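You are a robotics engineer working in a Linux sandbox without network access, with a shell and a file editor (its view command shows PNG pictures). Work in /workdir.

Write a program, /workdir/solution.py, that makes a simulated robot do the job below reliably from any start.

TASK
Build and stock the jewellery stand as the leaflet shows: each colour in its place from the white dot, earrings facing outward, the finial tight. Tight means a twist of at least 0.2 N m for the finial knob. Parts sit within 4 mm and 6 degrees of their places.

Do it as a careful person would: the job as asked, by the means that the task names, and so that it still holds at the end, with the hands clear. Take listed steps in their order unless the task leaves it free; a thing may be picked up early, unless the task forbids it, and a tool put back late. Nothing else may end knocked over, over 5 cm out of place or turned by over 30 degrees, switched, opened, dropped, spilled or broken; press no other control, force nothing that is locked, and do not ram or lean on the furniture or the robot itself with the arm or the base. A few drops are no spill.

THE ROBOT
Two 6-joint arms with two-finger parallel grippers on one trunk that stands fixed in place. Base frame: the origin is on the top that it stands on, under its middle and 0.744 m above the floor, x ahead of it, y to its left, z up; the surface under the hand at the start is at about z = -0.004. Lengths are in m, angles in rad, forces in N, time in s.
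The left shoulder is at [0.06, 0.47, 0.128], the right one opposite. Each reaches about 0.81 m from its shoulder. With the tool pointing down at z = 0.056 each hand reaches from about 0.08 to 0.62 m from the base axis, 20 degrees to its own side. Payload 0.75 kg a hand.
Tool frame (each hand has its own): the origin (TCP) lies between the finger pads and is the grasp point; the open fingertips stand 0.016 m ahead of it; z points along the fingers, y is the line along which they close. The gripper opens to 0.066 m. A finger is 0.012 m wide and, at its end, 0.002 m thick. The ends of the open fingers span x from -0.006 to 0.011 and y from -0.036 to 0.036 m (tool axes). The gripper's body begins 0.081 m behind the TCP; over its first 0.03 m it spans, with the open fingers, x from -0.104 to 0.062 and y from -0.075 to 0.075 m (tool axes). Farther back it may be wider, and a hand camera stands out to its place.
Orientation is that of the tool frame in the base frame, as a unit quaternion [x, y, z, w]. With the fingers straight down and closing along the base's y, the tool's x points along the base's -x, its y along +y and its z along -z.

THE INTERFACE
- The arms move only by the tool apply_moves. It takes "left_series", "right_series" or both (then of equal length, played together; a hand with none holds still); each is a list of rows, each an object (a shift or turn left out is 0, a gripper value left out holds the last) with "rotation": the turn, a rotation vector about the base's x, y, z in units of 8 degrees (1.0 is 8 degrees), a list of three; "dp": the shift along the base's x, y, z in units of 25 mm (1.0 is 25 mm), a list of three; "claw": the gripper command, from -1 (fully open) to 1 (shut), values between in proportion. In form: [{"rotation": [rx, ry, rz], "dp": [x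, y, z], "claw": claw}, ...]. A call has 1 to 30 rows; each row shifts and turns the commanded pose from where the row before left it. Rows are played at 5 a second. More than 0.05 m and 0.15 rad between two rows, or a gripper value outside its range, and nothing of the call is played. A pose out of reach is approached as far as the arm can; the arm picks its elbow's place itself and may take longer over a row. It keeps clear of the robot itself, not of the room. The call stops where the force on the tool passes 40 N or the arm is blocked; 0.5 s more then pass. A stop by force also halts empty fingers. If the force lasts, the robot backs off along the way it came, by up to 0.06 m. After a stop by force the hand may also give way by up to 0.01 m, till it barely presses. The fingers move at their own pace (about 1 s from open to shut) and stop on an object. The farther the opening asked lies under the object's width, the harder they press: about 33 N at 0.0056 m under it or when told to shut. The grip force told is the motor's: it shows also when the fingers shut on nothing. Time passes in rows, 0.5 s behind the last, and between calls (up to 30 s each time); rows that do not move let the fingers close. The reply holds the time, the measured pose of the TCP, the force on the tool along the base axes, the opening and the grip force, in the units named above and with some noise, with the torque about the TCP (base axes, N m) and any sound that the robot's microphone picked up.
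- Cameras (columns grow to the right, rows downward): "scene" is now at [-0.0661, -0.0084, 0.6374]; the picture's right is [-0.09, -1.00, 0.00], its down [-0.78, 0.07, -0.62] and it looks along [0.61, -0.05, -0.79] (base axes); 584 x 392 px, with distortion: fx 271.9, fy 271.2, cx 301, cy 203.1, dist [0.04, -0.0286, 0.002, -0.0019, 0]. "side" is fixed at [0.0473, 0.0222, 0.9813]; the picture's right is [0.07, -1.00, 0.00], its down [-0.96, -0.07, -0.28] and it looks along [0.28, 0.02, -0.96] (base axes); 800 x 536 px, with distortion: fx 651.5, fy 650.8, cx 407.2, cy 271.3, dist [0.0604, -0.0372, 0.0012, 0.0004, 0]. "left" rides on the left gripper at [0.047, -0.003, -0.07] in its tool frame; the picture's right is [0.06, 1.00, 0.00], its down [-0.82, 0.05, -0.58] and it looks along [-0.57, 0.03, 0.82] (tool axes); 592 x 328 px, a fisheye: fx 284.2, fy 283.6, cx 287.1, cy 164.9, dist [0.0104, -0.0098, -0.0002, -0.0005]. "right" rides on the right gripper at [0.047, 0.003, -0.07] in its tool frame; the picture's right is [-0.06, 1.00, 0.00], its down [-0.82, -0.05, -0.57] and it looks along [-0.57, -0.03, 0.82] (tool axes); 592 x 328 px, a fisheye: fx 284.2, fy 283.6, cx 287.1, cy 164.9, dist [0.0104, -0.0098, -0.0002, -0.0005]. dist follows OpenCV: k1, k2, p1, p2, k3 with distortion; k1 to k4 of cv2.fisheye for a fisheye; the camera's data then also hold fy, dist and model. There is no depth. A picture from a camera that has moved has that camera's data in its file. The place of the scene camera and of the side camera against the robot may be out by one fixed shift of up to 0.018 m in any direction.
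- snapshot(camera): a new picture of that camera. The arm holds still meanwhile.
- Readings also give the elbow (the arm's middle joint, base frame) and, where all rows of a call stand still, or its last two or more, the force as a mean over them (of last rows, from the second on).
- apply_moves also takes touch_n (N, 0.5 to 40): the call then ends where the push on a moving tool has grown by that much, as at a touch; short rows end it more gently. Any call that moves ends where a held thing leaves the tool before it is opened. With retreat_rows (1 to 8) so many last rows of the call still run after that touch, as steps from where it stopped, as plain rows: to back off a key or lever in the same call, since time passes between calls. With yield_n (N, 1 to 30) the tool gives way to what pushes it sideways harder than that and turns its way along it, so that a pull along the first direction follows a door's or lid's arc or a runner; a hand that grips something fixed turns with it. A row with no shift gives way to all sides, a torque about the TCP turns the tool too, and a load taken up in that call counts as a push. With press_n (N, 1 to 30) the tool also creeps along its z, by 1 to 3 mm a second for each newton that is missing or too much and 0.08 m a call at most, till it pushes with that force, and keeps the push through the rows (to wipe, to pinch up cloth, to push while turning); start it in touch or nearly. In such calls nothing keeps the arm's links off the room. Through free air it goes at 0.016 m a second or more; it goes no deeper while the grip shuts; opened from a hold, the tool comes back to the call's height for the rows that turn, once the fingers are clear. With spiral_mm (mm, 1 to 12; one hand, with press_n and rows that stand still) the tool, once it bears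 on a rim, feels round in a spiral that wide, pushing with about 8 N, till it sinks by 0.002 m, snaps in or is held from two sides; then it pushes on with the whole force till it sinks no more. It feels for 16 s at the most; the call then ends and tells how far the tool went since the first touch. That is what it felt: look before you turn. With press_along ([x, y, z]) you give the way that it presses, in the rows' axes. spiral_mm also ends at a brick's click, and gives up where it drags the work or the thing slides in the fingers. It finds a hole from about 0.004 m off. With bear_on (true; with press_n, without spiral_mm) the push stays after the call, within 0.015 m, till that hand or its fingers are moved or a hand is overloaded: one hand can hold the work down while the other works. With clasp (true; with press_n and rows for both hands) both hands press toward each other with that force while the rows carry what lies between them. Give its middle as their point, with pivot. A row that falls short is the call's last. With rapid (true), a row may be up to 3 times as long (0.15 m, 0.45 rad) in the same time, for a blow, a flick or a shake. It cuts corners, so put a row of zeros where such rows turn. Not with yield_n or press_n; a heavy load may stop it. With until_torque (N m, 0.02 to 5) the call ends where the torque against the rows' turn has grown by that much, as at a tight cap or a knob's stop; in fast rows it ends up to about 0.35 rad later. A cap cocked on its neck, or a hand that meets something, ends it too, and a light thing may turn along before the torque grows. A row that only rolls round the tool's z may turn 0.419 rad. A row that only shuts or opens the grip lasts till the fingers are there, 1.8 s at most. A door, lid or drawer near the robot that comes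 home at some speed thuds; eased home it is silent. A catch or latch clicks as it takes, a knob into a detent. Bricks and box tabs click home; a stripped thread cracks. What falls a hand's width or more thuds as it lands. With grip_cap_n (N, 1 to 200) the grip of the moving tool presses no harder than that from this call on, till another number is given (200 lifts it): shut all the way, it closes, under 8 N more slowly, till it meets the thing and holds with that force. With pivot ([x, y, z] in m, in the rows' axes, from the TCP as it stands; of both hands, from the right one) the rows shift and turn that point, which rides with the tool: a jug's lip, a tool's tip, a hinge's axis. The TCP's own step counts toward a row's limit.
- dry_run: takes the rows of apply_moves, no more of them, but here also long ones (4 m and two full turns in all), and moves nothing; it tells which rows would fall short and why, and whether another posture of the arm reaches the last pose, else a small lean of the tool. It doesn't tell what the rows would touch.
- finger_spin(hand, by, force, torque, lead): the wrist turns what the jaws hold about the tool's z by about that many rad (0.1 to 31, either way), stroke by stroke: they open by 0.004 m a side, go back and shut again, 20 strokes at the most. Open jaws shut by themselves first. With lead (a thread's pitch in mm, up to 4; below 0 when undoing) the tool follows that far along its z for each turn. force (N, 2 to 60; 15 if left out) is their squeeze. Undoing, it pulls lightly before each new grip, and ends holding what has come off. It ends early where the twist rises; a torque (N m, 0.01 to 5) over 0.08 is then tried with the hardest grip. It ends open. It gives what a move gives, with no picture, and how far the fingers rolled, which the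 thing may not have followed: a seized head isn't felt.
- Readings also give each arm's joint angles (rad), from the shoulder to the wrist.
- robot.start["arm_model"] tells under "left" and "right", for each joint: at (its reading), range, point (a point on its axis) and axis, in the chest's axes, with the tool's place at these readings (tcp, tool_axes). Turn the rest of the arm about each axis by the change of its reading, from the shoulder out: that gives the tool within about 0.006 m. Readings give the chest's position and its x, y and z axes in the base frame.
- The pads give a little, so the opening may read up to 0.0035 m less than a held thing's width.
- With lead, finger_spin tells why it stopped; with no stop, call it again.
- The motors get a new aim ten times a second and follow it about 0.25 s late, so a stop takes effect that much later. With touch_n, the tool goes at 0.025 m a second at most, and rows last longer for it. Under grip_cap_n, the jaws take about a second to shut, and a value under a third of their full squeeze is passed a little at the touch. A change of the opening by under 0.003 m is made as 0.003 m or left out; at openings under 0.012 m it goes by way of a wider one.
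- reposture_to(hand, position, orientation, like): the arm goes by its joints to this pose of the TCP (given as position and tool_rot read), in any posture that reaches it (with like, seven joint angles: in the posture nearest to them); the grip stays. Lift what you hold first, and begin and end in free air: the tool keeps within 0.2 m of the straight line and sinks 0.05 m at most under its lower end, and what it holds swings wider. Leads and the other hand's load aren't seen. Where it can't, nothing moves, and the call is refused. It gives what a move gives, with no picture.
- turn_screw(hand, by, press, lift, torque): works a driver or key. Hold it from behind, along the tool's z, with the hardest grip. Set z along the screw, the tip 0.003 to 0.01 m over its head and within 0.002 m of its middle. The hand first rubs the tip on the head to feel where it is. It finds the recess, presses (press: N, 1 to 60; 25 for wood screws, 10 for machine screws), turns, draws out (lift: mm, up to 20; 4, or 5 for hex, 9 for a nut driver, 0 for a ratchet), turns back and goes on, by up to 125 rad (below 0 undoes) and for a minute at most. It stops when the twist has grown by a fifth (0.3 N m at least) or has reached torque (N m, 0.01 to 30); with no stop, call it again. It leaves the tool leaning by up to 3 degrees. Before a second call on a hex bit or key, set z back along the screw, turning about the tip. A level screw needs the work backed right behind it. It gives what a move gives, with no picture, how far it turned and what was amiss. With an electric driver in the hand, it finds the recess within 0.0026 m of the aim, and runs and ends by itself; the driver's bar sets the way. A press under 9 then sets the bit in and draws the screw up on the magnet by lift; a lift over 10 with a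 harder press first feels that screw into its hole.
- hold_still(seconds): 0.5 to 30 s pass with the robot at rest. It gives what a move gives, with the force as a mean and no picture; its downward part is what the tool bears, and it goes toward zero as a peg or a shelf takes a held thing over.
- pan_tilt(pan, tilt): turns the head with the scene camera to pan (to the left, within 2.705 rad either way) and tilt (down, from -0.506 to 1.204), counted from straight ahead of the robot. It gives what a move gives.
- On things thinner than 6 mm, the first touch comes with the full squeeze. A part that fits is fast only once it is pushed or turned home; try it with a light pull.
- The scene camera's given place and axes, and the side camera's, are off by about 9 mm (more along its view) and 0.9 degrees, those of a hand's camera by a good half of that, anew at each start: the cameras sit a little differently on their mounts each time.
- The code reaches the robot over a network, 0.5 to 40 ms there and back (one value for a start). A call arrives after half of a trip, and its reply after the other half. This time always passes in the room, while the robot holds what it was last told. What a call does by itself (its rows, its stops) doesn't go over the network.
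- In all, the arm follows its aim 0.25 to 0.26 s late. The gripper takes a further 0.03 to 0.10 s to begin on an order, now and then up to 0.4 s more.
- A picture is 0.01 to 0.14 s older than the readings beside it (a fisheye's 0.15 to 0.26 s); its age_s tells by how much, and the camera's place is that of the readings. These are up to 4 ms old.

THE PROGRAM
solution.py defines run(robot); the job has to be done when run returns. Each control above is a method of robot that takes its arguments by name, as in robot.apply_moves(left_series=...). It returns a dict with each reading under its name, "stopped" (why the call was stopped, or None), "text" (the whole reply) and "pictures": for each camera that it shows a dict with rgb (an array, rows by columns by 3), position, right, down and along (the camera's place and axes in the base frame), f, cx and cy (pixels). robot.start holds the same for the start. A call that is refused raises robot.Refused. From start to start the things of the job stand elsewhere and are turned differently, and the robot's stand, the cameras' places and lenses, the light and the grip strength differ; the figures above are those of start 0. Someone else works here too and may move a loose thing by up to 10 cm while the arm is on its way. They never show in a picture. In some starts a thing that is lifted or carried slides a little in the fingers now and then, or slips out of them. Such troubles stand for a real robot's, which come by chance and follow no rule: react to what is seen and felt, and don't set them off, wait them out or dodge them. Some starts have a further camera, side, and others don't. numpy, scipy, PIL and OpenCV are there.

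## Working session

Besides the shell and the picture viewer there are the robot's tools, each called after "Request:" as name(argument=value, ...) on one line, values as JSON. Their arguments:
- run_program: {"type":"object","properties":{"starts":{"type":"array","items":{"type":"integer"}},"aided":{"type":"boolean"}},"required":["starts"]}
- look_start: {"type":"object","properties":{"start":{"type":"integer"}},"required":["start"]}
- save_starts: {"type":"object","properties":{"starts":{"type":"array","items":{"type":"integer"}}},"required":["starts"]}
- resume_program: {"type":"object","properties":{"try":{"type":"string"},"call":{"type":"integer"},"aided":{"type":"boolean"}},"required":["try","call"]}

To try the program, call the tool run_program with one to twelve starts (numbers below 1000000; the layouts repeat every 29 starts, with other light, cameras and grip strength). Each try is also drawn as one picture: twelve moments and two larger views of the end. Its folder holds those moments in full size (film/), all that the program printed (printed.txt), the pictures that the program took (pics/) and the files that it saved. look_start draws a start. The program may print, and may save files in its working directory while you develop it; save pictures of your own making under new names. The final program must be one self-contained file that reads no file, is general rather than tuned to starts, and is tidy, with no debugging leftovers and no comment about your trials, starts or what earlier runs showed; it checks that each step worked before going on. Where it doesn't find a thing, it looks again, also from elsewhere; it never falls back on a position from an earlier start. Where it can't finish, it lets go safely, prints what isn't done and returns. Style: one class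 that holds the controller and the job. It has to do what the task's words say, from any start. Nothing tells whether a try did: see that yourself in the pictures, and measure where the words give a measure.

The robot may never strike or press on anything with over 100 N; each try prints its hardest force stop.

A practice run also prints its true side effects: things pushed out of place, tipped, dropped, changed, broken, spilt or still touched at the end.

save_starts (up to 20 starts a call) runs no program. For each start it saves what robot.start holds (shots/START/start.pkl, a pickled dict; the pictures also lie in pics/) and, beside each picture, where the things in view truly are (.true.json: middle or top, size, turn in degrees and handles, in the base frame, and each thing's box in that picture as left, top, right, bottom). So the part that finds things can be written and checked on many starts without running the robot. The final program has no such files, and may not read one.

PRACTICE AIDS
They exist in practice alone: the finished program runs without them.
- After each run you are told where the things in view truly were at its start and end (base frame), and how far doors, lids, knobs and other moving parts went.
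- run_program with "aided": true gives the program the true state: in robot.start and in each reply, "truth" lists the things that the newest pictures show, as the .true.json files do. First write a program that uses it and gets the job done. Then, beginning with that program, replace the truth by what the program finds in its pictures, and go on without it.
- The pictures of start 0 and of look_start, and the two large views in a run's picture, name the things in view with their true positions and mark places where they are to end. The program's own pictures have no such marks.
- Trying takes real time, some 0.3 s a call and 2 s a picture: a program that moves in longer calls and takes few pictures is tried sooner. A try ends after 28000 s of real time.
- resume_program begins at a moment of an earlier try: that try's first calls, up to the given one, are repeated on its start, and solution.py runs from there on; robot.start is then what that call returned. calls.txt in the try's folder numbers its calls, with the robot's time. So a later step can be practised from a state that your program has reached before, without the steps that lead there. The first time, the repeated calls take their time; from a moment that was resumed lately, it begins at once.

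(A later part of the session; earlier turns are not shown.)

```bash
cd /workdir/dev/src; cat 3_vision.py 4_est.py
```

```text
# Pictures. A view is a picture with its lens, its gradients and the mask of what it shows freely.

FINGER_EDGE = np.array([[-11.9, 2.85, -15], [-1.2, -0.1, 14.6], [9.2, -0.1, 14.6], [16.5, 19.3, -25]])
FINGER_HULL = np.vstack([FINGER_EDGE, [[-30, 6, -66], [-30, 26, -66], [25, 5, -43], [25, 26, -43], [26, 26, -68]]]) * MM


def project(view, X):
    """Pixels of points given in the camera's axes."""
    k = view.dist
    if view.fisheye:
        r = norm(X[..., :2]) + 1e-12
        t = np.arctan2(r, X[..., 2])
        s = np.minimum(t * t, 1.6)
        flat = X[..., :2] * (t * (1 + s * (k[0] + s * (k[1] + s * (k[2] + s * k[3])))) / r)[..., None]
    else:
        a, b = np.moveaxis(np.clip(X[..., :2] / np.maximum(X[..., 2:], 1e-6), -5, 5), -1, 0)
        s = np.minimum(a * a + b * b, 2.2)
        gain = 1 + s * (k[0] + s * (k[1] + s * k[4])) + 2 * k[2] * b + 2 * k[3] * a
        flat = np.stack([a * gain + k[3] * s, b * gain + k[2] * s], -1)
    return flat * view.focal + view.centre


def sample(image, pixels):
    flat = np.asarray(pixels, np.float32).reshape(-1, 2)
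    padded = np.vstack([flat, np.zeros((1024 - len(flat) % 1024, 2), np.float32)])
    values = cv2.remap(image, padded.reshape(-1, 1024, 2), None, cv2.INTER_LINEAR)
    return values.reshape((-1,) + image.shape[2:])[:len(flat)].reshape(pixels.shape[:-1] + image.shape[2:])


def camera_pose(picture):
    u, _, v = np.linalg.svd(np.stack([picture["right"], picture["down"], picture["along"]], 1))
    return frame(picture["position"], u @ v)


def make_view(picture):
    colour = cv2.GaussianBlur(np.asarray(picture["rgb"], np.float32), (0, 0), 0.6)
    free = np.zeros(colour.shape[:2], np.uint8)
    free[2:-2, 2:-2] = 255
    view = Record(fisheye=picture.get("model") == "fisheye", dist=picture.get("dist", [0] * 5),
                  focal=np.array([picture["f"], picture.get("fy", picture["f"])]),
                  centre=np.array([picture["cx"], picture["cy"]]), colour=colour, free=free,
                  du=cv2.Scharr(colour, -1, 1, 0) / 32, dv=cv2.Scharr(colour, -1, 0, 1) / 32)
    if view.fisheye:
        rows, columns = np.indices(free.shape)
        free[np.hypot(columns - view.centre[0], rows - view.centre[1]) > view.focal[0]] = 0
    return view


def silhouette(view, bodies):
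    """The mask of convex bodies, each given by its corners in the camera's axes."""
    mask, t = np.zeros_like(view.free), np.linspace(0, 0.5, 4)[:, None, None, None]
    for body in bodies:
        points = body * t + body[:, None] * (1 - t)
        points = points[unit(points)[..., 2] > 0.3]
        if len(points):
            cv2.fillConvexPoly(mask, cv2.convexHull(project(view, points).round().astype(np.int32)), 1)
    return mask


def grown(mask, margin):
    return cv2.dilate(mask, np.ones((2 * margin + 1,) * 2)) > 0


def tint(colours):
    """Two numbers for the hue and, with little weight, one for the brightness."""
    return np.log(np.add(colours, 8)) @ np.array([[1, 0, 0.07], [-1, 0.7, 0.07], [0, -0.7, 0.07]])


def standing_out(view, mask):
    """How well, from 0 to 1, a patch differs in colour from what lies round it."""
    free = view.free > 0
    inner, outer = tint(view.colour[free & (mask > 0)]), tint(view.colour[free & grown(mask, 5) & ~grown(mask, 2)])
    if min(len(inner), len(outer)) < 9:
        return 0
    inner, outer = (norm(pixels - np.median(outer, 0)) for pixels in (inner, outer))
    limit = 0.45 * np.percentile(inner, 70)
    return np.mean(inner > limit) * np.mean(outer < limit) ** 2


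def grain(view):
    """Edge directions as vectors of twice the angle, of about unit length where there is an edge."""
    uu, vv, uv = (np.einsum("ijk,ijk->ij", a, b) for a, b in ((view.du,) * 2, (view.dv,) * 2, (view.du, view.dv)))
    return np.dstack([uu - vv, 2 * uv]) * ((view.free > 0) / (uu + vv + 30))[..., None]


def trace(view, M, edges):
    """Pixels, normals and pixel lengths of edge samples for poses M in the camera's axes."""
    pixels = project(view, carry(M, edges[:, :3]))
    run = (project(view, carry(M, edges[:, :3] + 1e-5 * edges[:, 3:6])) - pixels) / 1e-5
    return pixels, unit(run)[..., ::-1] * [-1, 1], norm(run) * edges[:, 7]


def visible(form, M, screens=()):
    """The edges to be seen of a shape at M. Screens are (solids, pose) that may stand in the way.

    Creases have a weight of their own against marks and the outline."""
    eye = inverse(M)[:3, 3]
    edges = outline(form, eye)
    p = edges[:, :3] + abs(edges[:, 6:7]) * UP * 1.2 * MM
    edges[blocked(form.solids, p, unit(p - eye) * 5 * MM) & (edges[:, 6] == 0), 7] *= form.crease
    edges[blocked(form.solids, p, eye - p), 7] = 0
    for solids, pose in screens:
        A = inverse(pose) @ M
        edges[blocked(solids, carry(A, p), (eye - p) @ A[:3, :3].T), 7] = 0
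    return edges[edges[:, 7] > 0]


def nearest_edges(view, pixels, normals, polarity, reach):
    """For each sample, the offset along its normal of the likeliest edge, and that edge's strength."""
    offsets = np.arange(-reach - 1, reach + 1.01, 0.5)
    probes = pixels[:, None] + normals[:, None] * offsets[:, None]
    slope = sample(view.du, probes) * normals[:, None, :1] + sample(view.dv, probes) * normals[:, None, 1:]
    size = norm(slope) * (slope.sum(2) * polarity[:, None] >= 0)
    inner = size[:, 2:-2]
    merit = np.sqrt(inner) * (inner >= size[:, 1:-3]) * (inner > size[:, 3:-1])
    merit *= np.exp(-0.5 * (offsets[2:-2] / reach) ** 2)
    row, k = np.arange(len(size)), merit.argmax(1) + 2
    a, b, c = size[row, k - 2], size[row, k], size[row, k + 2]
    offset = offsets[k] + np.clip(0.5 * (a - c) / np.minimum(a - 2 * b + c, -1e-6), -0.5, 0.5)
    found = (merit.max(1) > 0) & (sample(view.free, probes[row, k]) == 255)
    return offset, found * b * b / (b * b + 25)


def agreement(directions, pixels, normals, length):
    """How well edge samples, in each of several placings, lie along a picture's edges."""
    wanted = np.c_[normals[:, 0] ** 2 - normals[:, 1] ** 2, 2 * normals.prod(1)] * length[:, None]
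    return np.tensordot(sample(directions, pixels), wanted) / length.sum()


def rough_fit(view, edges, M, root, rng):
    """Searches the likely poses M @ motion(root @ u) for the one whose edges lie best; gives u."""
    edges = edges[::1 + len(edges) // 110]
    pixels, normals, length = trace(view, M, edges)
    flow = (project(view, carry(M @ motion(root.T * 1e-3), edges[:, :3])) - pixels) / 1e-3
    across = (flow * normals).sum(2)
    power, axes = np.linalg.eigh(across * length @ across.T / length.sum())
    spread = np.sqrt(np.maximum(power, 1e-9))
    best = np.zeros((1, 6))
    for width, blur in ((np.inf, 2.5), (4, 1.5), (1.5, 0.8)):
        if spread.max() > blur:
            sigma = np.minimum(1.3, width / spread) * (spread > 0.5 * blur)
            count = int(np.clip(np.prod(1 + 3 * sigma * spread / blur), 600, 7000))
            tries = np.resize(best, (count, 6)) + rng.normal(size=(count, 6)) * sigma @ axes.T
            blurred = cv2.GaussianBlur(view.grain, (0, 0), blur)
            scores = agreement(blurred, pixels + np.tensordot(tries, flow, 1), normals, length)
            best = tries[np.argsort(0.003 * (tries ** 2).sum(1) - scores)[:int(2 * blur ** 2)]]
    return best[0]


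def fit(view, form, M, spread, screens, rng):
    """Fits a shape, expected at M with covariance spread, to a view.

    Gives the twist from M, its information, and the share of the expected edges that are there."""
    def shown(pose):
        edges = visible(form, pose, screens)
        return edges[sample(view.free, project(view, carry(pose, edges[:, :3]))) == 255]

    edges, root = shown(M), np.linalg.cholesky(spread)
    if len(edges) < 10:
        return Record(share=0, length=0, surprise=0, twist=np.zeros(6))
    u = rough_fit(view, edges, M, root, rng)
    for k, reach in enumerate((3, 2, 2, 1.5, 1.5)):
        poses = M @ motion((u + np.eye(7, 6, -1) * 1e-3) @ root.T)
        edges = shown(poses[0]) if k in (0, 2) else edges
        if len(edges) < 10:
            return Record(share=0, length=0, surprise=0, twist=np.zeros(6))
        pixels, normals, length = trace(view, poses[0], edges)
        offset, strength = nearest_edges(view, pixels, normals, edges[:, 6], reach)
        A = ((project(view, carry(poses[1:], edges[:, :3])) - pixels) * normals).sum(2) / 1e-3
        trust, step = strength * length * 4 / np.sqrt(length.sum() + 50), np.zeros(6)
        for width in (1, 0.6, 0.45):
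            weight = trust / (1 + ((offset - step @ A) / (width * reach)) ** 2) ** 2
            information = A * weight @ A.T
            step = np.linalg.solve(information + np.eye(6), A @ (weight * offset) - u)
        u = u + step
    there = strength * np.exp(-(offset - step @ A) ** 2)
    whiten = np.linalg.inv(root)
    return Record(twist=root @ u, information=whiten.T @ information @ whiten, surprise=norm(u),
                  share=there @ length / length.sum(), length=length.sum())


def table_grid(step):
    """Points over the part of the table that the arms can reach."""
    return np.mgrid[step / 2 - 0.05:0.7 + step / 2:step, step / 2 - 0.58:0.55 + step / 2:step, 0:1].reshape(3, -1).T


def spin(view, form, M):
    """The turn about its z that lays a round shape's holes best on dark patches."""
    marks, turns = form.edges[form.edges[:, 6] != 0], turn(2, np.linspace(-np.pi, np.pi, 60) / form.folds)
    pixels, normals, length = trace(view, M @ turns, marks)
    slope = sample(view.du, pixels).sum(2) * normals[..., 0] + sample(view.dv, pixels).sum(2) * normals[..., 1]
    return turns[(slope * length * (sample(view.free, pixels) > 0)).sum(1).argmax()]


def sweep(view, form, table, rest, period, far):
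    """Searches a whole view for a shape that rests on the table, whose pose in the camera's axes is given.

    Yields the likeliest poses on the table, best first, each with its covariance."""
    eye = inverse(table)[:3, 3]
    reach = norm(carry(rest, form.edges[:, :3])[:, :2]).max()
    blur = np.clip(0.06 * reach * view.focal[0] / eye[2], 0.7, 4)
    step, tile = 1.8 * blur * eye[2] / view.focal[0], 0.3 * eye[2]
    yaws = np.linspace(-period / 2, period / 2, int(0.7 * period * reach / step) + 1, endpoint=False)
    offsets = np.mgrid[-tile / 2:tile / 2:step, -tile / 2:tile / 2:step, 0:1].reshape(3, -1).T
    blurred, spots = cv2.GaussianBlur(view.grain, (0, 0), blur), np.zeros((0, 5))
    for centre in table_grid(tile):
        if norm(centre - eye) > far:
            continue
        shifts = offsets[sample(view.free, project(view, carry(table, centre + offsets))) > 0]
        scores = []
        for M in table @ frame(centre) @ turn(2, yaws) @ rest if len(shifts) else ():
            edges = visible(form, M)
            edges = edges[::1 + len(edges) // 60]
            pixels, normals, length = trace(view, M, edges)
            flow = (project(view, carry(M, edges[:, :3]) + 1e-4 * table[:3, :3].T[:, None]) - pixels) / 1e-4
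            scores.append(agreement(blurred, pixels + np.tensordot(shifts, flow, 1), normals, length))
        if scores:
            spots = np.vstack([spots, np.c_[centre + shifts, yaws[np.argmax(scores, 0)], np.max(scores, 0)]])
    while len(spots):
        spot = spots[spots[:, 4].argmax()]
        spots = spots[norm(spots[:, :3] - spot[:3]) > 3 * step]
        pose = frame(spot[:3]) @ turn(2, spot[3]) @ rest
        shifts = np.vstack([0.7 * step * np.eye(2, 3), 0.045 * eye[2] * (eye - spot[:3])]) @ pose[:3, :3]
        spread = np.diag([0.5 * MM] * 3 + [0.7 * DEG] * 3) ** 2
        spread[:3, :3] += shifts.T @ shifts
        spread[3:, 3:] += np.outer(rest[2, :3], rest[2, :3]) * (1.5 * step / reach) ** 2
        yield pose, spread
class Unfinished(Exception):
    """A step could not be done."""


class StandBuilder:
    """The controller and the job."""

    def __init__(self, robot):
        self.robot, self.reading = robot, robot.start
        self.rng = np.random.default_rng(0)
        self.state, self.covariance = np.zeros(0), np.zeros((0, 0))
        self.size = self.new_states([0.035])
        self.state[self.size] = 0.97
        self.table = Record(parent=None, index=self.new_states([0.008]))
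        self.head = Record(parent=None, index=self.new_states([0.01] * 6 + [1 * DEG] * 3))
        self.arms = [self.new_arm(name) for name in ("left", "right")]
        self.things, self.active = [], None
        self.cells = table_grid(0.01)
        self.suspicion = np.zeros(len(self.cells))
        self.new_thing("trunk", self.table, frame(), [0] * 6)
        self.new_thing("neck", self.table, turn(1, -11 * DEG), [0] * 6)
        for arm in self.arms:
            self.new_thing("pedestal", self.table, frame(arm.shoulder[:3, 3] * [1, 1, 0]), [0] * 6)

    # What is known: the filter and what the cameras tell it.

    def new_states(self, sigma):
        index = len(self.state) + np.arange(len(sigma))
        self.state = np.pad(self.state, (0, len(sigma)))
        self.covariance = np.pad(self.covariance, (0, len(sigma)))
        self.covariance[index, index] = np.square(sigma)
        return index

    def new_arm(self, name):
        """An arm; its states are the joints' offsets, its own mount and its camera's mount."""
        model = self.reading["arm_model"][name]
        mirror = np.sign(model["axis"][0][2])
        sigma = np.r_[[1 * DEG] * 3, [2.2 * DEG] * 3, [4 * MM] * 3, [0.5 * DEG] * 3, [4 * MM] * 3, [0.5 * DEG] * 3]
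        arm = Record(name=name, parent=None, index=self.new_states(sigma), held=None, unsure=1,
                     signs=np.array([mirror, 1, 1, mirror, 1, mirror]), q=None, mount=None,
                     shoulder=frame(np.add(model["point"][1], self.reading["chest position"])))
        self.read(arm)
        arm.command, arm.gap = arm.q - droop(arm.q), arm.opening
        return arm

    def read(self, arm):
        """Takes over the newest readings; the tool's position refines the coarser joint angles."""
        q = np.array(self.reading[arm.name + "_joint angles"])[JOINTS] * arm.signs
        tips = links(arm.shoulder, q + np.eye(7, 6, -1) * 1e-4)[-1][:, :3, 3]
        J = (tips[1:] - tips[0]) / 1e-4
        q += J @ np.linalg.solve(J.T @ J + 0.01 * np.eye(3), self.reading[arm.name + "_position"] - tips[0])
        if arm.q is not None:
            self.covariance[arm.index[:6], arm.index[:6]] += 0.001 ** 2 * abs(q - arm.q)
        arm.q, arm.opening = q, self.reading[arm.name + "_opening"]
        arm.force = np.array(self.reading.get(arm.name + "_mean force", self.reading[arm.name + "_wrist_force"]))

    @property
    def scale(self):
        return self.state[self.size[0]]

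    def links(self, arm, q, state=None):
        """Where an arm's links truly are at the joint readings q."""
        x = (self.state if state is None else state)[..., arm.index]
        return links(arm.shoulder @ motion(x[..., 6:12]), q + x[..., :6])

    def joints(self, arm, pose):
        """The joint readings at which the tool truly has a pose."""
        x = self.state[arm.index]
        return joints(inverse(arm.shoulder @ motion(x[6:12])) @ pose) - x[:6]

    def pose(self, thing, state=None):
        """Where a thing, the table or an arm's tool truly is."""
        x = (self.state if state is None else state)[..., thing.index]
        if thing is self.table:
            return frame(x * UP)
        if thing.parent is None:
            return self.links(thing, thing.q, state)[-1]
        return self.pose(thing.parent, state) @ thing.pivot @ motion(x) @ thing.offset

    def eye(self, view, state=None):
        """Where the camera of a view truly was."""
        x = (self.state if state is None else state)[..., view.owner.index]
        if view.owner is self.head:
            return frame(x[..., :3]) @ view.mount @ motion(x[..., 3:])
        return self.links(view.owner, view.q, state)[-1] @ view.mount @ motion(x[..., 12:18])

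    def attach(self, thing, parent, pose, sigma, pivot=None):
        """From now on the thing rides on parent; it is at pose, give or take sigma (mm, degrees) about pivot."""
        pivot = frame(pose[:3, 3]) if pivot is None else pivot
        thing.parent, thing.pivot, thing.offset = parent, inverse(self.pose(parent)) @ pivot, inverse(pivot) @ pose
        self.state[thing.index] = self.covariance[thing.index] = self.covariance[:, thing.index] = 0
        self.doubt(thing, sigma)

    def doubt(self, thing, sigma):
        self.covariance[thing.index, thing.index] += (np.array(sigma) * np.repeat([MM, DEG], 3)) ** 2

    def new_thing(self, kind, parent, pose, sigma):
        thing = Record(kind=kind, form=RESTS[kind][0][0], index=self.new_states([0] * 6), colour=None,
                       evidence=0, seat=None, fitted=False)
        self.attach(thing, parent, pose, sigma)
        self.things.append(thing)
        return thing

    def snap(self, arm=None):
        """A new view from an arm's camera, or else from the head's."""
        name = arm.name if arm else "scene"
        picture = self.robot.snapshot(camera=name)["pictures"][name]
        view = make_view(picture)
        view.owner, view.mount = arm or self.head, camera_pose(picture)
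        if arm:
            view.q, view.mount = arm.q, inverse(links(arm.shoulder, arm.q)[-1]) @ view.mount
            if arm.mount is None and not self.measure_fingers(view):
                return view
            arm.mount = view.mount @ motion(self.state[arm.index[12:18]])
            finger = FINGER_HULL + [0, arm.opening / 2, 0]
            view.free[grown(silhouette(view, carry(inverse(arm.mount), [finger, finger * [1, -1, 1]])), 3)] = 0
        view.grain = grain(view)
        return view

    def measure_fingers(self, view):
        """The fingers in a hand camera's picture tell how the camera sits on its mount."""
        arm, edges = view.owner, []
        for side in (-1, 1):
            points = (FINGER_EDGE + [0, arm.opening / 2 / MM, 0]) * [1, side, 1]
            edges += [line(a, b, 1.5, -side) for a, b in zip(points, points[1:])]
        form = shape(9, 1, boxes=[(1, 1, -200, -199)], marks=edges)
        fingers = Record(kind="fingers", form=form, index=self.new_states([0] * 6))
        self.attach(fingers, arm, self.pose(arm), [0.25] * 6)
        view.grain = grain(view)
        return self.measure(view, fingers, 0.55).good

    def measure(self, view, thing, least=0.45):
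        """Fits a thing to a view and, if enough of its edges are there, lets the filter learn from it."""
        index, link = [self.size, view.owner.index], thing
        while link:
            index, link = index + [link.index], link.parent
        index = np.unique(np.concatenate(index))
        states = np.tile(self.state, (len(index) + 1, 1))
        states[1 + np.arange(len(index)), index] += 1e-5
        M = inverse(self.eye(view, states)) @ self.pose(thing, states)
        if thing.kind != "fingers":
            M[:, :3, 3] /= states[:, self.size]
        J = twist(inverse(M[0]) @ M[1:]) / 1e-5
        cross = self.covariance[:, index] @ J
        spread = J.T @ cross[index] + np.diag(np.repeat([0.1 * MM, 0.1 * DEG], 3) ** 2)
        found = fit(view, thing.form, M[0], spread, self.screens(view, thing), self.rng)
        found.good = found.share > least and found.surprise < 5
        if found.good:
            self.state += cross @ np.linalg.solve(spread, found.twist)
            gain = np.linalg.solve(np.eye(6) + found.information @ spread, found.information)
            self.covariance -= cross @ (gain + gain.T) @ cross.T / 2
        return found

    def as_seen(self, view, thing):
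        """A thing's pose in a camera's axes, as if it had its nominal size."""
        M = inverse(self.eye(view)) @ self.pose(thing)
        M[:3, 3] /= self.scale
        return M

    def sized(self, pose):
        return frame(pose[..., :3, 3] * self.scale, pose[..., :3, :3])

    def screens(self, view, thing):
        """The things that may hide this one: their solids and their poses as seen."""
        things = [thing] + [t for t in self.things if t is not thing]
        M = np.array([self.as_seen(view, t) for t in things])
        sizes = np.array([(t.form.radius, t.form.height / 2) for t in things])
        middles = M[:, :3, 3] + M[:, :3, 2] * sizes[:, 1:]
        widths = np.arcsin(np.minimum(norm(sizes) / norm(middles), 1))
        near = unit(middles) @ unit(middles[0]) > np.cos(widths + widths[0])
        return [(t.form.solids, A) for t, A, n in zip(things, M, near) if n and t is not thing]
```

```bash
cd /workdir/dev/src; cat 5_move.py 6_find.py
```

```text
    # Moving the arms.

    def balls(self, arm, q, gap):
        """Centres and radii of balls that cover an arm, and what it holds, at joint readings q."""
        _, upper, fore, _, _, tool = self.links(arm, q)
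        finger = FINGER_BALLS + [0, gap / 2, 0, 0]
        hand = np.vstack([finger, finger * [1, -1, 1, 1], HAND_BALLS])
        if arm.held:
            edges = arm.held.form.edges
            points = carry(self.grip(arm), edges[::1 + len(edges) // 30, :3] * self.scale)
            hand = np.vstack([hand, np.c_[points, np.zeros(len(points))]])
        along = np.outer([0.05, 0.11, 0.17, 0.23, 0.29], UP)
        centres = [carry(tool, hand[:, :3]), carry(fore, along), carry(upper, along[2:])]
        return np.concatenate(centres, -2), np.r_[hand[:, 3], [0.06] * 8]

    def room(self, arm, q, gap, ignore=(), floor=0.03, enough=0.04):
        """The free distance round an arm for each row of joint readings, up to enough."""
        centres, radii = self.balls(arm, q, gap)
        free = np.minimum(centres[..., 2] - radii - self.pose(self.table)[2, 3] - floor, enough)
        for thing in self.things:
            if thing is not arm.held and all(thing is not t for t in ignore):
                M, form = self.pose(thing), thing.form
                near = norm(centres - M[:3, 3] - M[:3, 2] * form.height / 2) - radii < \
                    np.hypot(form.radius, form.height / 2) + enough
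                near[..., -3:] &= thing.kind != "pedestal"
                points = carry(inverse(M), centres[near]) / self.scale
                gaps = distance(form.solids, points) * self.scale - np.broadcast_to(radii, near.shape)[near]
                free[near] = np.minimum(free[near], gaps)
        free, other = np.minimum(free, norm(centres - HEAD) - radii - 0.2), self.other(arm)
        for centre, radius in list(zip(*self.balls(other, PARKED * other.signs, WIDEST)))[::-3]:
            free = np.minimum(free, norm(centres - centre) - radii - radius - 0.03)
        return free.min(-1)

    def other(self, arm):
        return self.arms[arm is self.arms[0]]

    def grip(self, arm):
        """The pose of the held thing in the tool's axes."""
        return inverse(self.pose(arm)) @ self.pose(arm.held)

    def play(self, arm, commands, gap=None, **options):
        """Commands a list of joint angles, a row each. Tells whether the call ran to its end."""
        poses = links(arm.shoulder, np.vstack([arm.command, *commands]))[-1]
        shifts, turns = np.diff(poses[:, :3, 3], axis=0), twist(poses[1:] @ inverse(poses[:-1]))[:, 3:]
        rows = []
        for shift, rotation in zip(shifts.round(8), turns.round(8)):
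            n = int(max(norm(shift) / 0.049, norm(rotation) / 0.148)) + 1
            rows += [{"dp": list(shift / n / 0.025), "rotation": list(rotation / n / (8 * DEG))} for _ in range(n)]
        if gap is not None:
            arm.gap, rows[0]["claw"] = gap, float(np.clip(1 - 2 * gap / WIDEST, -1, 1))
        for first in range(0, len(rows), 30):
            self.take(self.robot.apply_moves(**{arm.name + "_series": rows[first:first + 30]}, **options))
            if self.reading["stopped"] or "out of reach" in self.reading["text"]:
                arm.command, arm.unsure = arm.q.copy(), 1
                return False
        arm.command = np.array(commands[-1])
        return True

    def take(self, reading):
        self.reading = reading
        for arm in self.arms:
            self.read(arm)

    def follow(self, arm, path, gap=None, free=True, **options):
        """Moves through a list of joint readings, allowing for the joints' droop and friction."""
        commands, last, lag = [], arm.q, 0
        for q in path:
            lag, last = np.clip(lag + (q - last) / 0.0015, -1, 1), q
            commands.append(q - droop(q) + lag * FRICTION_LAG)
        arrived = self.play(arm, commands + commands[-1:] * 3, gap, **options)
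        if arrived and free:
            arm.command += arm.unsure * (arm.q - path[-1])
            arm.unsure = max(0.3, arm.unsure * 0.7)
        return arrived

    def straight(self, arm, start, goal, step):
        """Joint readings along a straight way of the tool between two poses."""
        move = twist(inverse(start) @ goal)
        count = int(max(norm(move[:3]), 0.15 * norm(move[3:])) / step) + 1
        return self.joints(arm, start @ motion(np.outer(np.arange(1, count + 1) / count, move)))

    def slide(self, arm, goal, step=0.01, **options):
        """Moves the tool straight to a pose."""
        path = self.straight(arm, self.pose(arm), goal, step)
        if slack(path).min() < -0.1:
            raise Unfinished("the " + arm.name + " arm cannot reach")
        return self.follow(arm, path, **options)

    def spaced(self, arm, stops, step=0.04):
        """Joint angles along straight runs between stops, about step apart at the tool."""
        path = []
        for a, b in zip(stops, stops[1:]):
            poses = links(arm.shoulder, np.linspace(a, b, 7))[-1]
            moves = 6 * twist(inverse(poses[:-1]) @ poses[1:])
            count = max(norm(moves[:, :3]).max(), 0.29 * norm(moves[:, 3:]).max(), 0.2 * abs(b - a).max()) / step
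            path += list(np.linspace(a, b, int(count) + 2)[1:])

    def travel(self, arm, goal, gap=None):
        """Goes through free air to the joint readings goal."""
        if self.active not in (None, arm):
            self.park()
        self.active, widest = arm, max(arm.gap, gap or 0)
        ends = np.array([arm.q, goal])
        tips, rooms = self.links(arm, ends)[-1][:, :3, 3], self.room(arm, ends, widest)
        for attempt in range(200):
            detour = ends + self.rng.normal(size=(2, 6)) * 0.3 * (attempt > 6)
            detour[:, 1] -= 0.1 * (attempt % 7)
            stops = [ends[0], *np.clip(detour, LOWER, UPPER)[:2 * attempt], goal]
            path = self.spaced(arm, stops, 0.025)
            away = norm(self.links(arm, path)[-1][:, None, :3, 3] - tips)
            if (self.room(arm, path, widest) > np.minimum(0.035, (rooms - 0.004 + 0.15 * away).min(1))).all():
                break
        else:
            raise Unfinished("no free way for the " + arm.name + " arm")
        *path, before, _ = arm.q, *self.spaced(arm, stops)
        if not self.follow(arm, path[1:] + [goal + (before - goal) * rest for rest in (1, 0.4, 0.1, 0)], gap):
            raise Unfinished("the " + arm.name + " arm was stopped on its way")

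    def park(self):
        """One arm works at a time; the other waits beside the table."""
        if self.active:
            self.travel(self.active, PARKED * self.active.signs)
        self.active = None

    def viewpoints(self, arm, point, distances):
        """Joint readings, clear of everything, from which a hand's camera sees a point beyond the fingers."""
        sight = arm.mount[:3, 3] + np.outer(distances, [-np.sin(0.33), 0, np.cos(0.33)])
        poses = frame(point) @ approaches(np.arange(-60, 61, 10))[:, :, None] @ frame(-sight)
        q = self.joints(arm, poses.reshape(-1, 4, 4))
        q = q[slack(q) > 0.1]
        return q[self.room(arm, q, WIDEST) > 0.036]

    def look_at(self, point, distance, arms=None, whim=0.0, side=(0, 0, 0)):
        """Takes a hand's camera to a slanting view of a point, from the given side if it can.

        With whim it picks the place more freely."""
        options = []
        for arm in arms or self.arms:
            q = self.viewpoints(arm, point, distance * np.array([1, 1.2, 1.5]))
            rays = (self.links(arm, q)[-1] @ arm.mount)[:, :3, 3] - point
            cost = 4 * abs(np.arccos(unit(rays)[:, 2]) - 0.65) + 3 * norm(rays) / distance + 0.3 * norm(q - arm.q)
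            cost += 0.1 / slack(q) + whim * self.rng.random(len(q)) + 3 * self.hidden(point + 0.12 * rays, rays)
            cost -= 5 * unit(rays * [1, 1, 0]) @ side
            options += [(c, arm, joints) for c, joints in zip(cost, q)]
        if not options:
            raise Unfinished("no view of the place at %.2f, %.2f" % tuple(point[:2]))
        _, arm, q = min(options, key=lambda option: option[0])
        self.travel(arm, q, WIDEST)
        return self.snap(arm)

    def hidden(self, points, rays):
        """Which of the rays from these points are blocked by some thing."""
        result = np.zeros(len(rays), bool)
        for thing in self.things:
            M = inverse(self.pose(thing)) / self.scale
            result |= blocked(thing.form.solids, carry(M, points), rays @ M[:3, :3].T)
        return result
    # Finding the parts.

    def every(self, kind):
        return [thing for thing in self.things if thing.kind == kind]

    def the(self, kind):
        return max(self.every(kind), key=lambda thing: thing.evidence)

    def loose(self, kinds):
        return [thing for thing in self.things if thing.kind in kinds and thing.parent is self.table]

    def middle(self, thing):
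        return carry(self.pose(thing), [UP * thing.form.height / 2 * self.scale])[0]

    def colours(self, view, M, points):
        """The tints at those points of a shape at M that the fingers leave free."""
        pixels = project(view, carry(M, points))
        return tint(sample(view.colour, pixels))[sample(view.free, pixels) == 255]

    def candidates(self, view, kind):
        """The places at which a view seems to show a kind of thing on the table."""
        table = self.as_seen(view, self.table)
        eye = inverse(table)[:3, 3]
        for form, rest, period in RESTS[kind]:
            for pose, spread in islice(sweep(view, form, table, rest, period, NEAR if kind in SMALL else 2), 12):
                found = fit(view, form, table @ pose, spread, (), self.rng)
                if kind in ("base", "tier"):
                    pose = pose @ motion(found.twist)
                    pose = pose @ spin(view, form, table @ pose)
                    found = fit(view, form, table @ pose, spread / 9, (), self.rng)
                pose = pose @ motion(found.twist)
                M, ray = table @ pose, eye - pose[:3, 3]
                if found.share < 0.42 or found.length < 0.75 * trace(view, M, visible(form, M))[2].sum() \
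                        or kind in SMALL and unit(ray)[2] > 0.96:
                    continue
                found.mask = body = silhouette(view, [carry(M, corners(solid)) for solid in form.solids])
                found.foot = silhouette(view, [carry(M, corners(solid)) for solid in form.solids if solid[3] < 0.025])
                found.kind, found.form, found.colour = kind, form, None
                if kind == "ring":
                    rim = np.median(self.colours(view, M, RING_RIM), 0)
                    found.colour = min(RING_COLOURS, key=lambda name: norm(rim - tint(RING_COLOURS[name])))
                    body = body & ~silhouette(view, [carry(M, RING_HOLE)])
                found.pose = frame(ray * (rest - pose)[2, 3] / ray[2]) @ pose
                quality = found.share * (1 if kind == "leaflet" else 0.5 + 0.5 * standing_out(view, body))
                found.evidence = (quality - 0.2) * np.sqrt(found.mask.sum())
                if quality > (0.35 if kind in SMALL else 0.25):
                    yield found

    def discover(self, view, kinds):
        """Searches a view for loose things of some kinds, and takes note of them. Gives those that it shows."""
        others = [t for t in self.things if t.kind not in kinds or t.parent is not self.table]
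        taken = silhouette(view, [carry(self.as_seen(view, t), corners(s)) for t in others for s in t.form.solids])
        shown = []
        for found in sorted((f for kind in kinds for f in self.candidates(view, kind)), key=lambda f: -f.evidence):
            if taken[found.foot > 0].mean() < 0.4 and sum(t.kind == found.kind for t in shown) < kinds[found.kind]:
                taken |= found.mask
                shown.append(self.note(view, found))
        view.taken = taken
        return shown

    def note(self, view, found):
        """Enters a find, unless the thing there is better known already."""
        pose = self.pose(self.table) @ self.sized(found.pose)
        middle = carry(pose, [UP * found.form.height / 2])[0]
        if found.kind in SMALL:
            same = [thing for thing in self.loose(SMALL) if norm((self.middle(thing) - middle)[:2]) < 0.022]
        else:
            same = self.loose([found.kind])
        thing = same[0] if same else self.new_thing(found.kind, self.table, pose, [0] * 6)
        if found.evidence > thing.evidence:
            twins = pose @ turn(2, np.arange(found.form.folds) * 2 * np.pi / found.form.folds)
            thing.kind, thing.form, thing.colour, thing.evidence = found.kind, found.form, found.colour, found.evidence
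            aside = 3 if view.fisheye else 15
            if lean(pose) < 0.1:
                yaw = heading(twins[(twins[:, :, 0] @ self.pose(thing)[:, 0]).argmax(), :, 0])
                self.attach(thing, self.table, frame(pose[:3, 3]) @ turn(2, yaw), [aside, aside, 0.1, 0.1, 0.1, 3])
            else:
                self.attach(thing, self.table, pose, [aside, aside, 0.5, 1, 1, 4])
        if thing.kind != "leaflet":
            self.measure(view, thing)
        return thing

    def overview(self, kinds):
        """Finds large things with the head's camera, and the spots where small ones may be."""
        self.park()
        for pan, tilt in ((0, 0.92), (0.4, 0.8), (-0.4, 0.8), (0.6, 1.15), (-0.6, 1.15)):
            self.take(self.robot.pan_tilt(pan=pan, tilt=tilt))
            view = self.snap()
            for thing in self.loose(kinds):
                thing.evidence = 0
            shown = [thing.kind for thing in self.discover(view, {kind: 1 for kind in kinds})]
            if pan == 0:
                hues = tint(view.colour) * [1, 1, 2]
                spots = norm(cv2.GaussianBlur(hues, (0, 0), 2) - cv2.GaussianBlur(hues, (0, 0), 6))
                spots[grown(view.taken, 5)] = 0.015
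                self.suspicion = sample(spots, project(view, carry(self.as_seen(view, self.table), self.cells + UP * 0.01)))
                self.suspicion = np.clip(self.suspicion, 0.005, 0.05) / (1 + (norm(self.cells - [0.3, 0, 0]) / 0.4) ** 4)
            kinds = [kind for kind in kinds if kind not in shown]
            if not kinds:
                return
        if set(kinds) - {"block", "leaflet"}:
            raise Unfinished("not found: " + ", ".join(kinds))

    def survey(self, point, arms=None, whim=0.0):
        """Looks for small things round a point from close by. Gives those that are seen."""
        cells = carry(self.pose(self.table), (self.cells + UP * 0.01) * self.scale)
        self.suspicion[norm((cells - point)[:, :2]) < 0.03] *= 0.2
        view = self.look_at(point, 0.19, arms, whim)
        rays = self.eye(view)[:3, 3] - cells
        inside = sample(cv2.erode(view.free, np.ones((35, 35))), project(view, carry(inverse(self.eye(view)), cells)))
        self.suspicion[(inside > 0) & (norm(rays) < NEAR - 0.04) & (unit(rays)[:, 2] < 0.94)] *= 0.2
        return self.discover(view, SMALL)

    def missing(self):
        colours = {ring.colour for ring in self.every("ring")}
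        return [colour + " ring" for colour in RING_COLOURS if colour not in colours] + \
            [kind for kind in ("cone", "finial") if len(self.every(kind)) < SMALL[kind]]

    def search(self):
        """Looks at the likeliest spots until all small parts are known."""
        for _ in range(45):
            if not self.missing():
                return
            with suppress(Unfinished):
                self.survey(self.cells[self.suspicion.argmax()] * self.scale + UP * 0.01, whim=0.5)
        raise Unfinished("not found: " + ", ".join(self.missing()))

    def calibrate(self, arm):
        """Learns an arm's errors by looking at the base in very different postures."""
        base, weights, views = self.the("base"), np.array([2, 1.5, 1.5, 1, 1, 0.6]), []
        for roll in (0.8, -0.8, 1.6, -1.6):
            self.snap(arm)
            if arm.mount is not None:
                break
            self.travel(arm, (PARKED + [0.4, 0.3, 0, 0, -0.3, roll]) * arm.signs, WIDEST)
        else:
            raise Unfinished("the " + arm.name + " camera does not show the fingers")
        q = self.viewpoints(arm, self.middle(base), [0.24, 0.3, 0.36])
        q = q[abs(q[:, 5]) < 2.3]
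        stops = [q[norm((q - np.median(q, 0)) * weights).argmin()]]
        while len(stops) < 8:
            stops.append(q[norm((q[:, None] - stops) * weights).min(1).argmax()])
        while stops:
            self.travel(arm, stops.pop(0), WIDEST)
            view = self.snap(arm)
            if self.measure(view, base, 0.55).good:
                views.append(view)
            stops.sort(key=lambda stop: norm((stop - arm.q) * weights))
        if len(views) < 5:
            raise Unfinished("the base is not where it was seen")
        self.find_dot(views)

    def find_dot(self, views):
        """Turns the base's axes so that the white dot lies where the leaflet has it."""
        base, turns = self.the("base"), turn(2, np.arange(6) * 60 * DEG)
        tints = [np.vstack([self.colours(view, self.as_seen(view, base) @ M, DOT) for view in views]) for M in turns]
        base.offset = base.offset @ turns[np.argmin([np.median(t @ [1, 1, -1]) if len(t) else 9 for t in tints])]

    def confirm(self, thing):
        """Looks at a large thing from close by, and finds it again if it has been moved."""
        for attempt in range(6):
            view = self.look_at(self.middle(thing), 0.26, whim=attempt)
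            self.doubt(thing, [1, 1, 0, 0, 0, 2])
            if self.measure(view, thing, 0.55).good:
                return
            thing.evidence = 0
            if attempt % 2 or not self.discover(view, {thing.kind: 1}):
                self.overview([thing.kind])
        raise Unfinished("the " + thing.kind + " cannot be made out")

    def find(self, kind, colour):
        """A part that is yet to be fitted, freshly seen."""
        for attempt in range(8):
            self.search()
            thing = next(t for t in self.every(kind) if t.colour == colour and not t.fitted)
            if thing.seat:
                view = self.look_at(self.middle(thing), 0.19, whim=attempt)
                if self.measure(view, thing, 0.55).good:
                    return thing
                self.confirm(self.the("rack" if thing.parent.kind == "rack" else "base"))
            elif kind in LARGE:
                self.confirm(thing)
                return thing
            elif not any(seen is thing for whim in (attempt, 3) for seen in self.survey(self.middle(thing), whim=whim)):
                self.forget(thing)
            elif (thing.kind, thing.colour) == (kind, colour):
                return thing
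        raise Unfinished("it cannot be found")

    def forget(self, thing):
        self.suspicion += 0.05 / (1 + (norm((self.cells - self.middle(thing) / self.scale)[:, :2]) / 0.1) ** 3)
        self.things = [t for t in self.things if t is not thing]

    def read_rack(self):
        """Finds the cards in the rack, their colours, and the side that their earrings hang on."""
        rack, flip, cards = self.the("rack"), turn(2, np.pi), []
        self.confirm(rack)
        for slot in RACK_SLOTS:
            cards.append(self.new_thing("card", rack, self.pose(rack) @ self.sized(slot), [0.7, 0.7, 0.3, 2, 2, 1]))
            cards[-1].seat = Record(parent=rack, place=slot, depth=0.015)
        heads, votes = [[] for _ in cards], np.zeros(len(cards))
        front = self.pose(rack)[:3, 1] * -np.sign(self.pose(rack)[0, 1])
        for attempt in range(10):
            view = self.look_at(self.middle(cards[abs(votes).argmin()]) / 2 + self.middle(rack) / 2, 0.24, None, attempt, front)
            self.measure(view, rack)
            for k, card in enumerate(cards):
                if self.measure(view, card).good:
                    M = self.as_seen(view, card)
                    facing, head = unit(M[:3, 3]) @ M[:3, 1], self.colours(view, M, CARD_HEAD)
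                    lower = self.colours(view, M if facing > 0 else M @ flip, EARRINGS)
                    if len(head) and len(lower) and abs(facing) > 0.25:
                        heads[k].append(np.median(head, 0))
                        votes[k] += facing if norm(np.median(lower, 0) - heads[k][-1]) > 0.25 else -facing
            if abs(votes).min() > 0.6:
                break
        else:
            raise Unfinished("the cards cannot be made out")
        misfit = norm(np.array([np.median(head, 0) for head in heads])[:, None] - tint(list(CARD_COLOURS.values())))
        for card, vote, index in zip(cards, votes, linear_sum_assignment(misfit ** 2)[1]):
            card.colour, card.offset = list(CARD_COLOURS)[index], card.offset if vote > 0 else card.offset @ flip

    def prepare(self):
        for arm in self.arms:
            self.follow(arm, self.spaced(arm, [arm.q, arm.q - [0, 0.25, 0, 0, 0, 0], PARKED * arm.signs]), WIDEST)
        self.overview(list(LARGE))
        for arm in self.arms:
            self.calibrate(arm)
        self.overview([kind for kind in LARGE if kind != "base"])
        self.search()
        self.read_rack()
```

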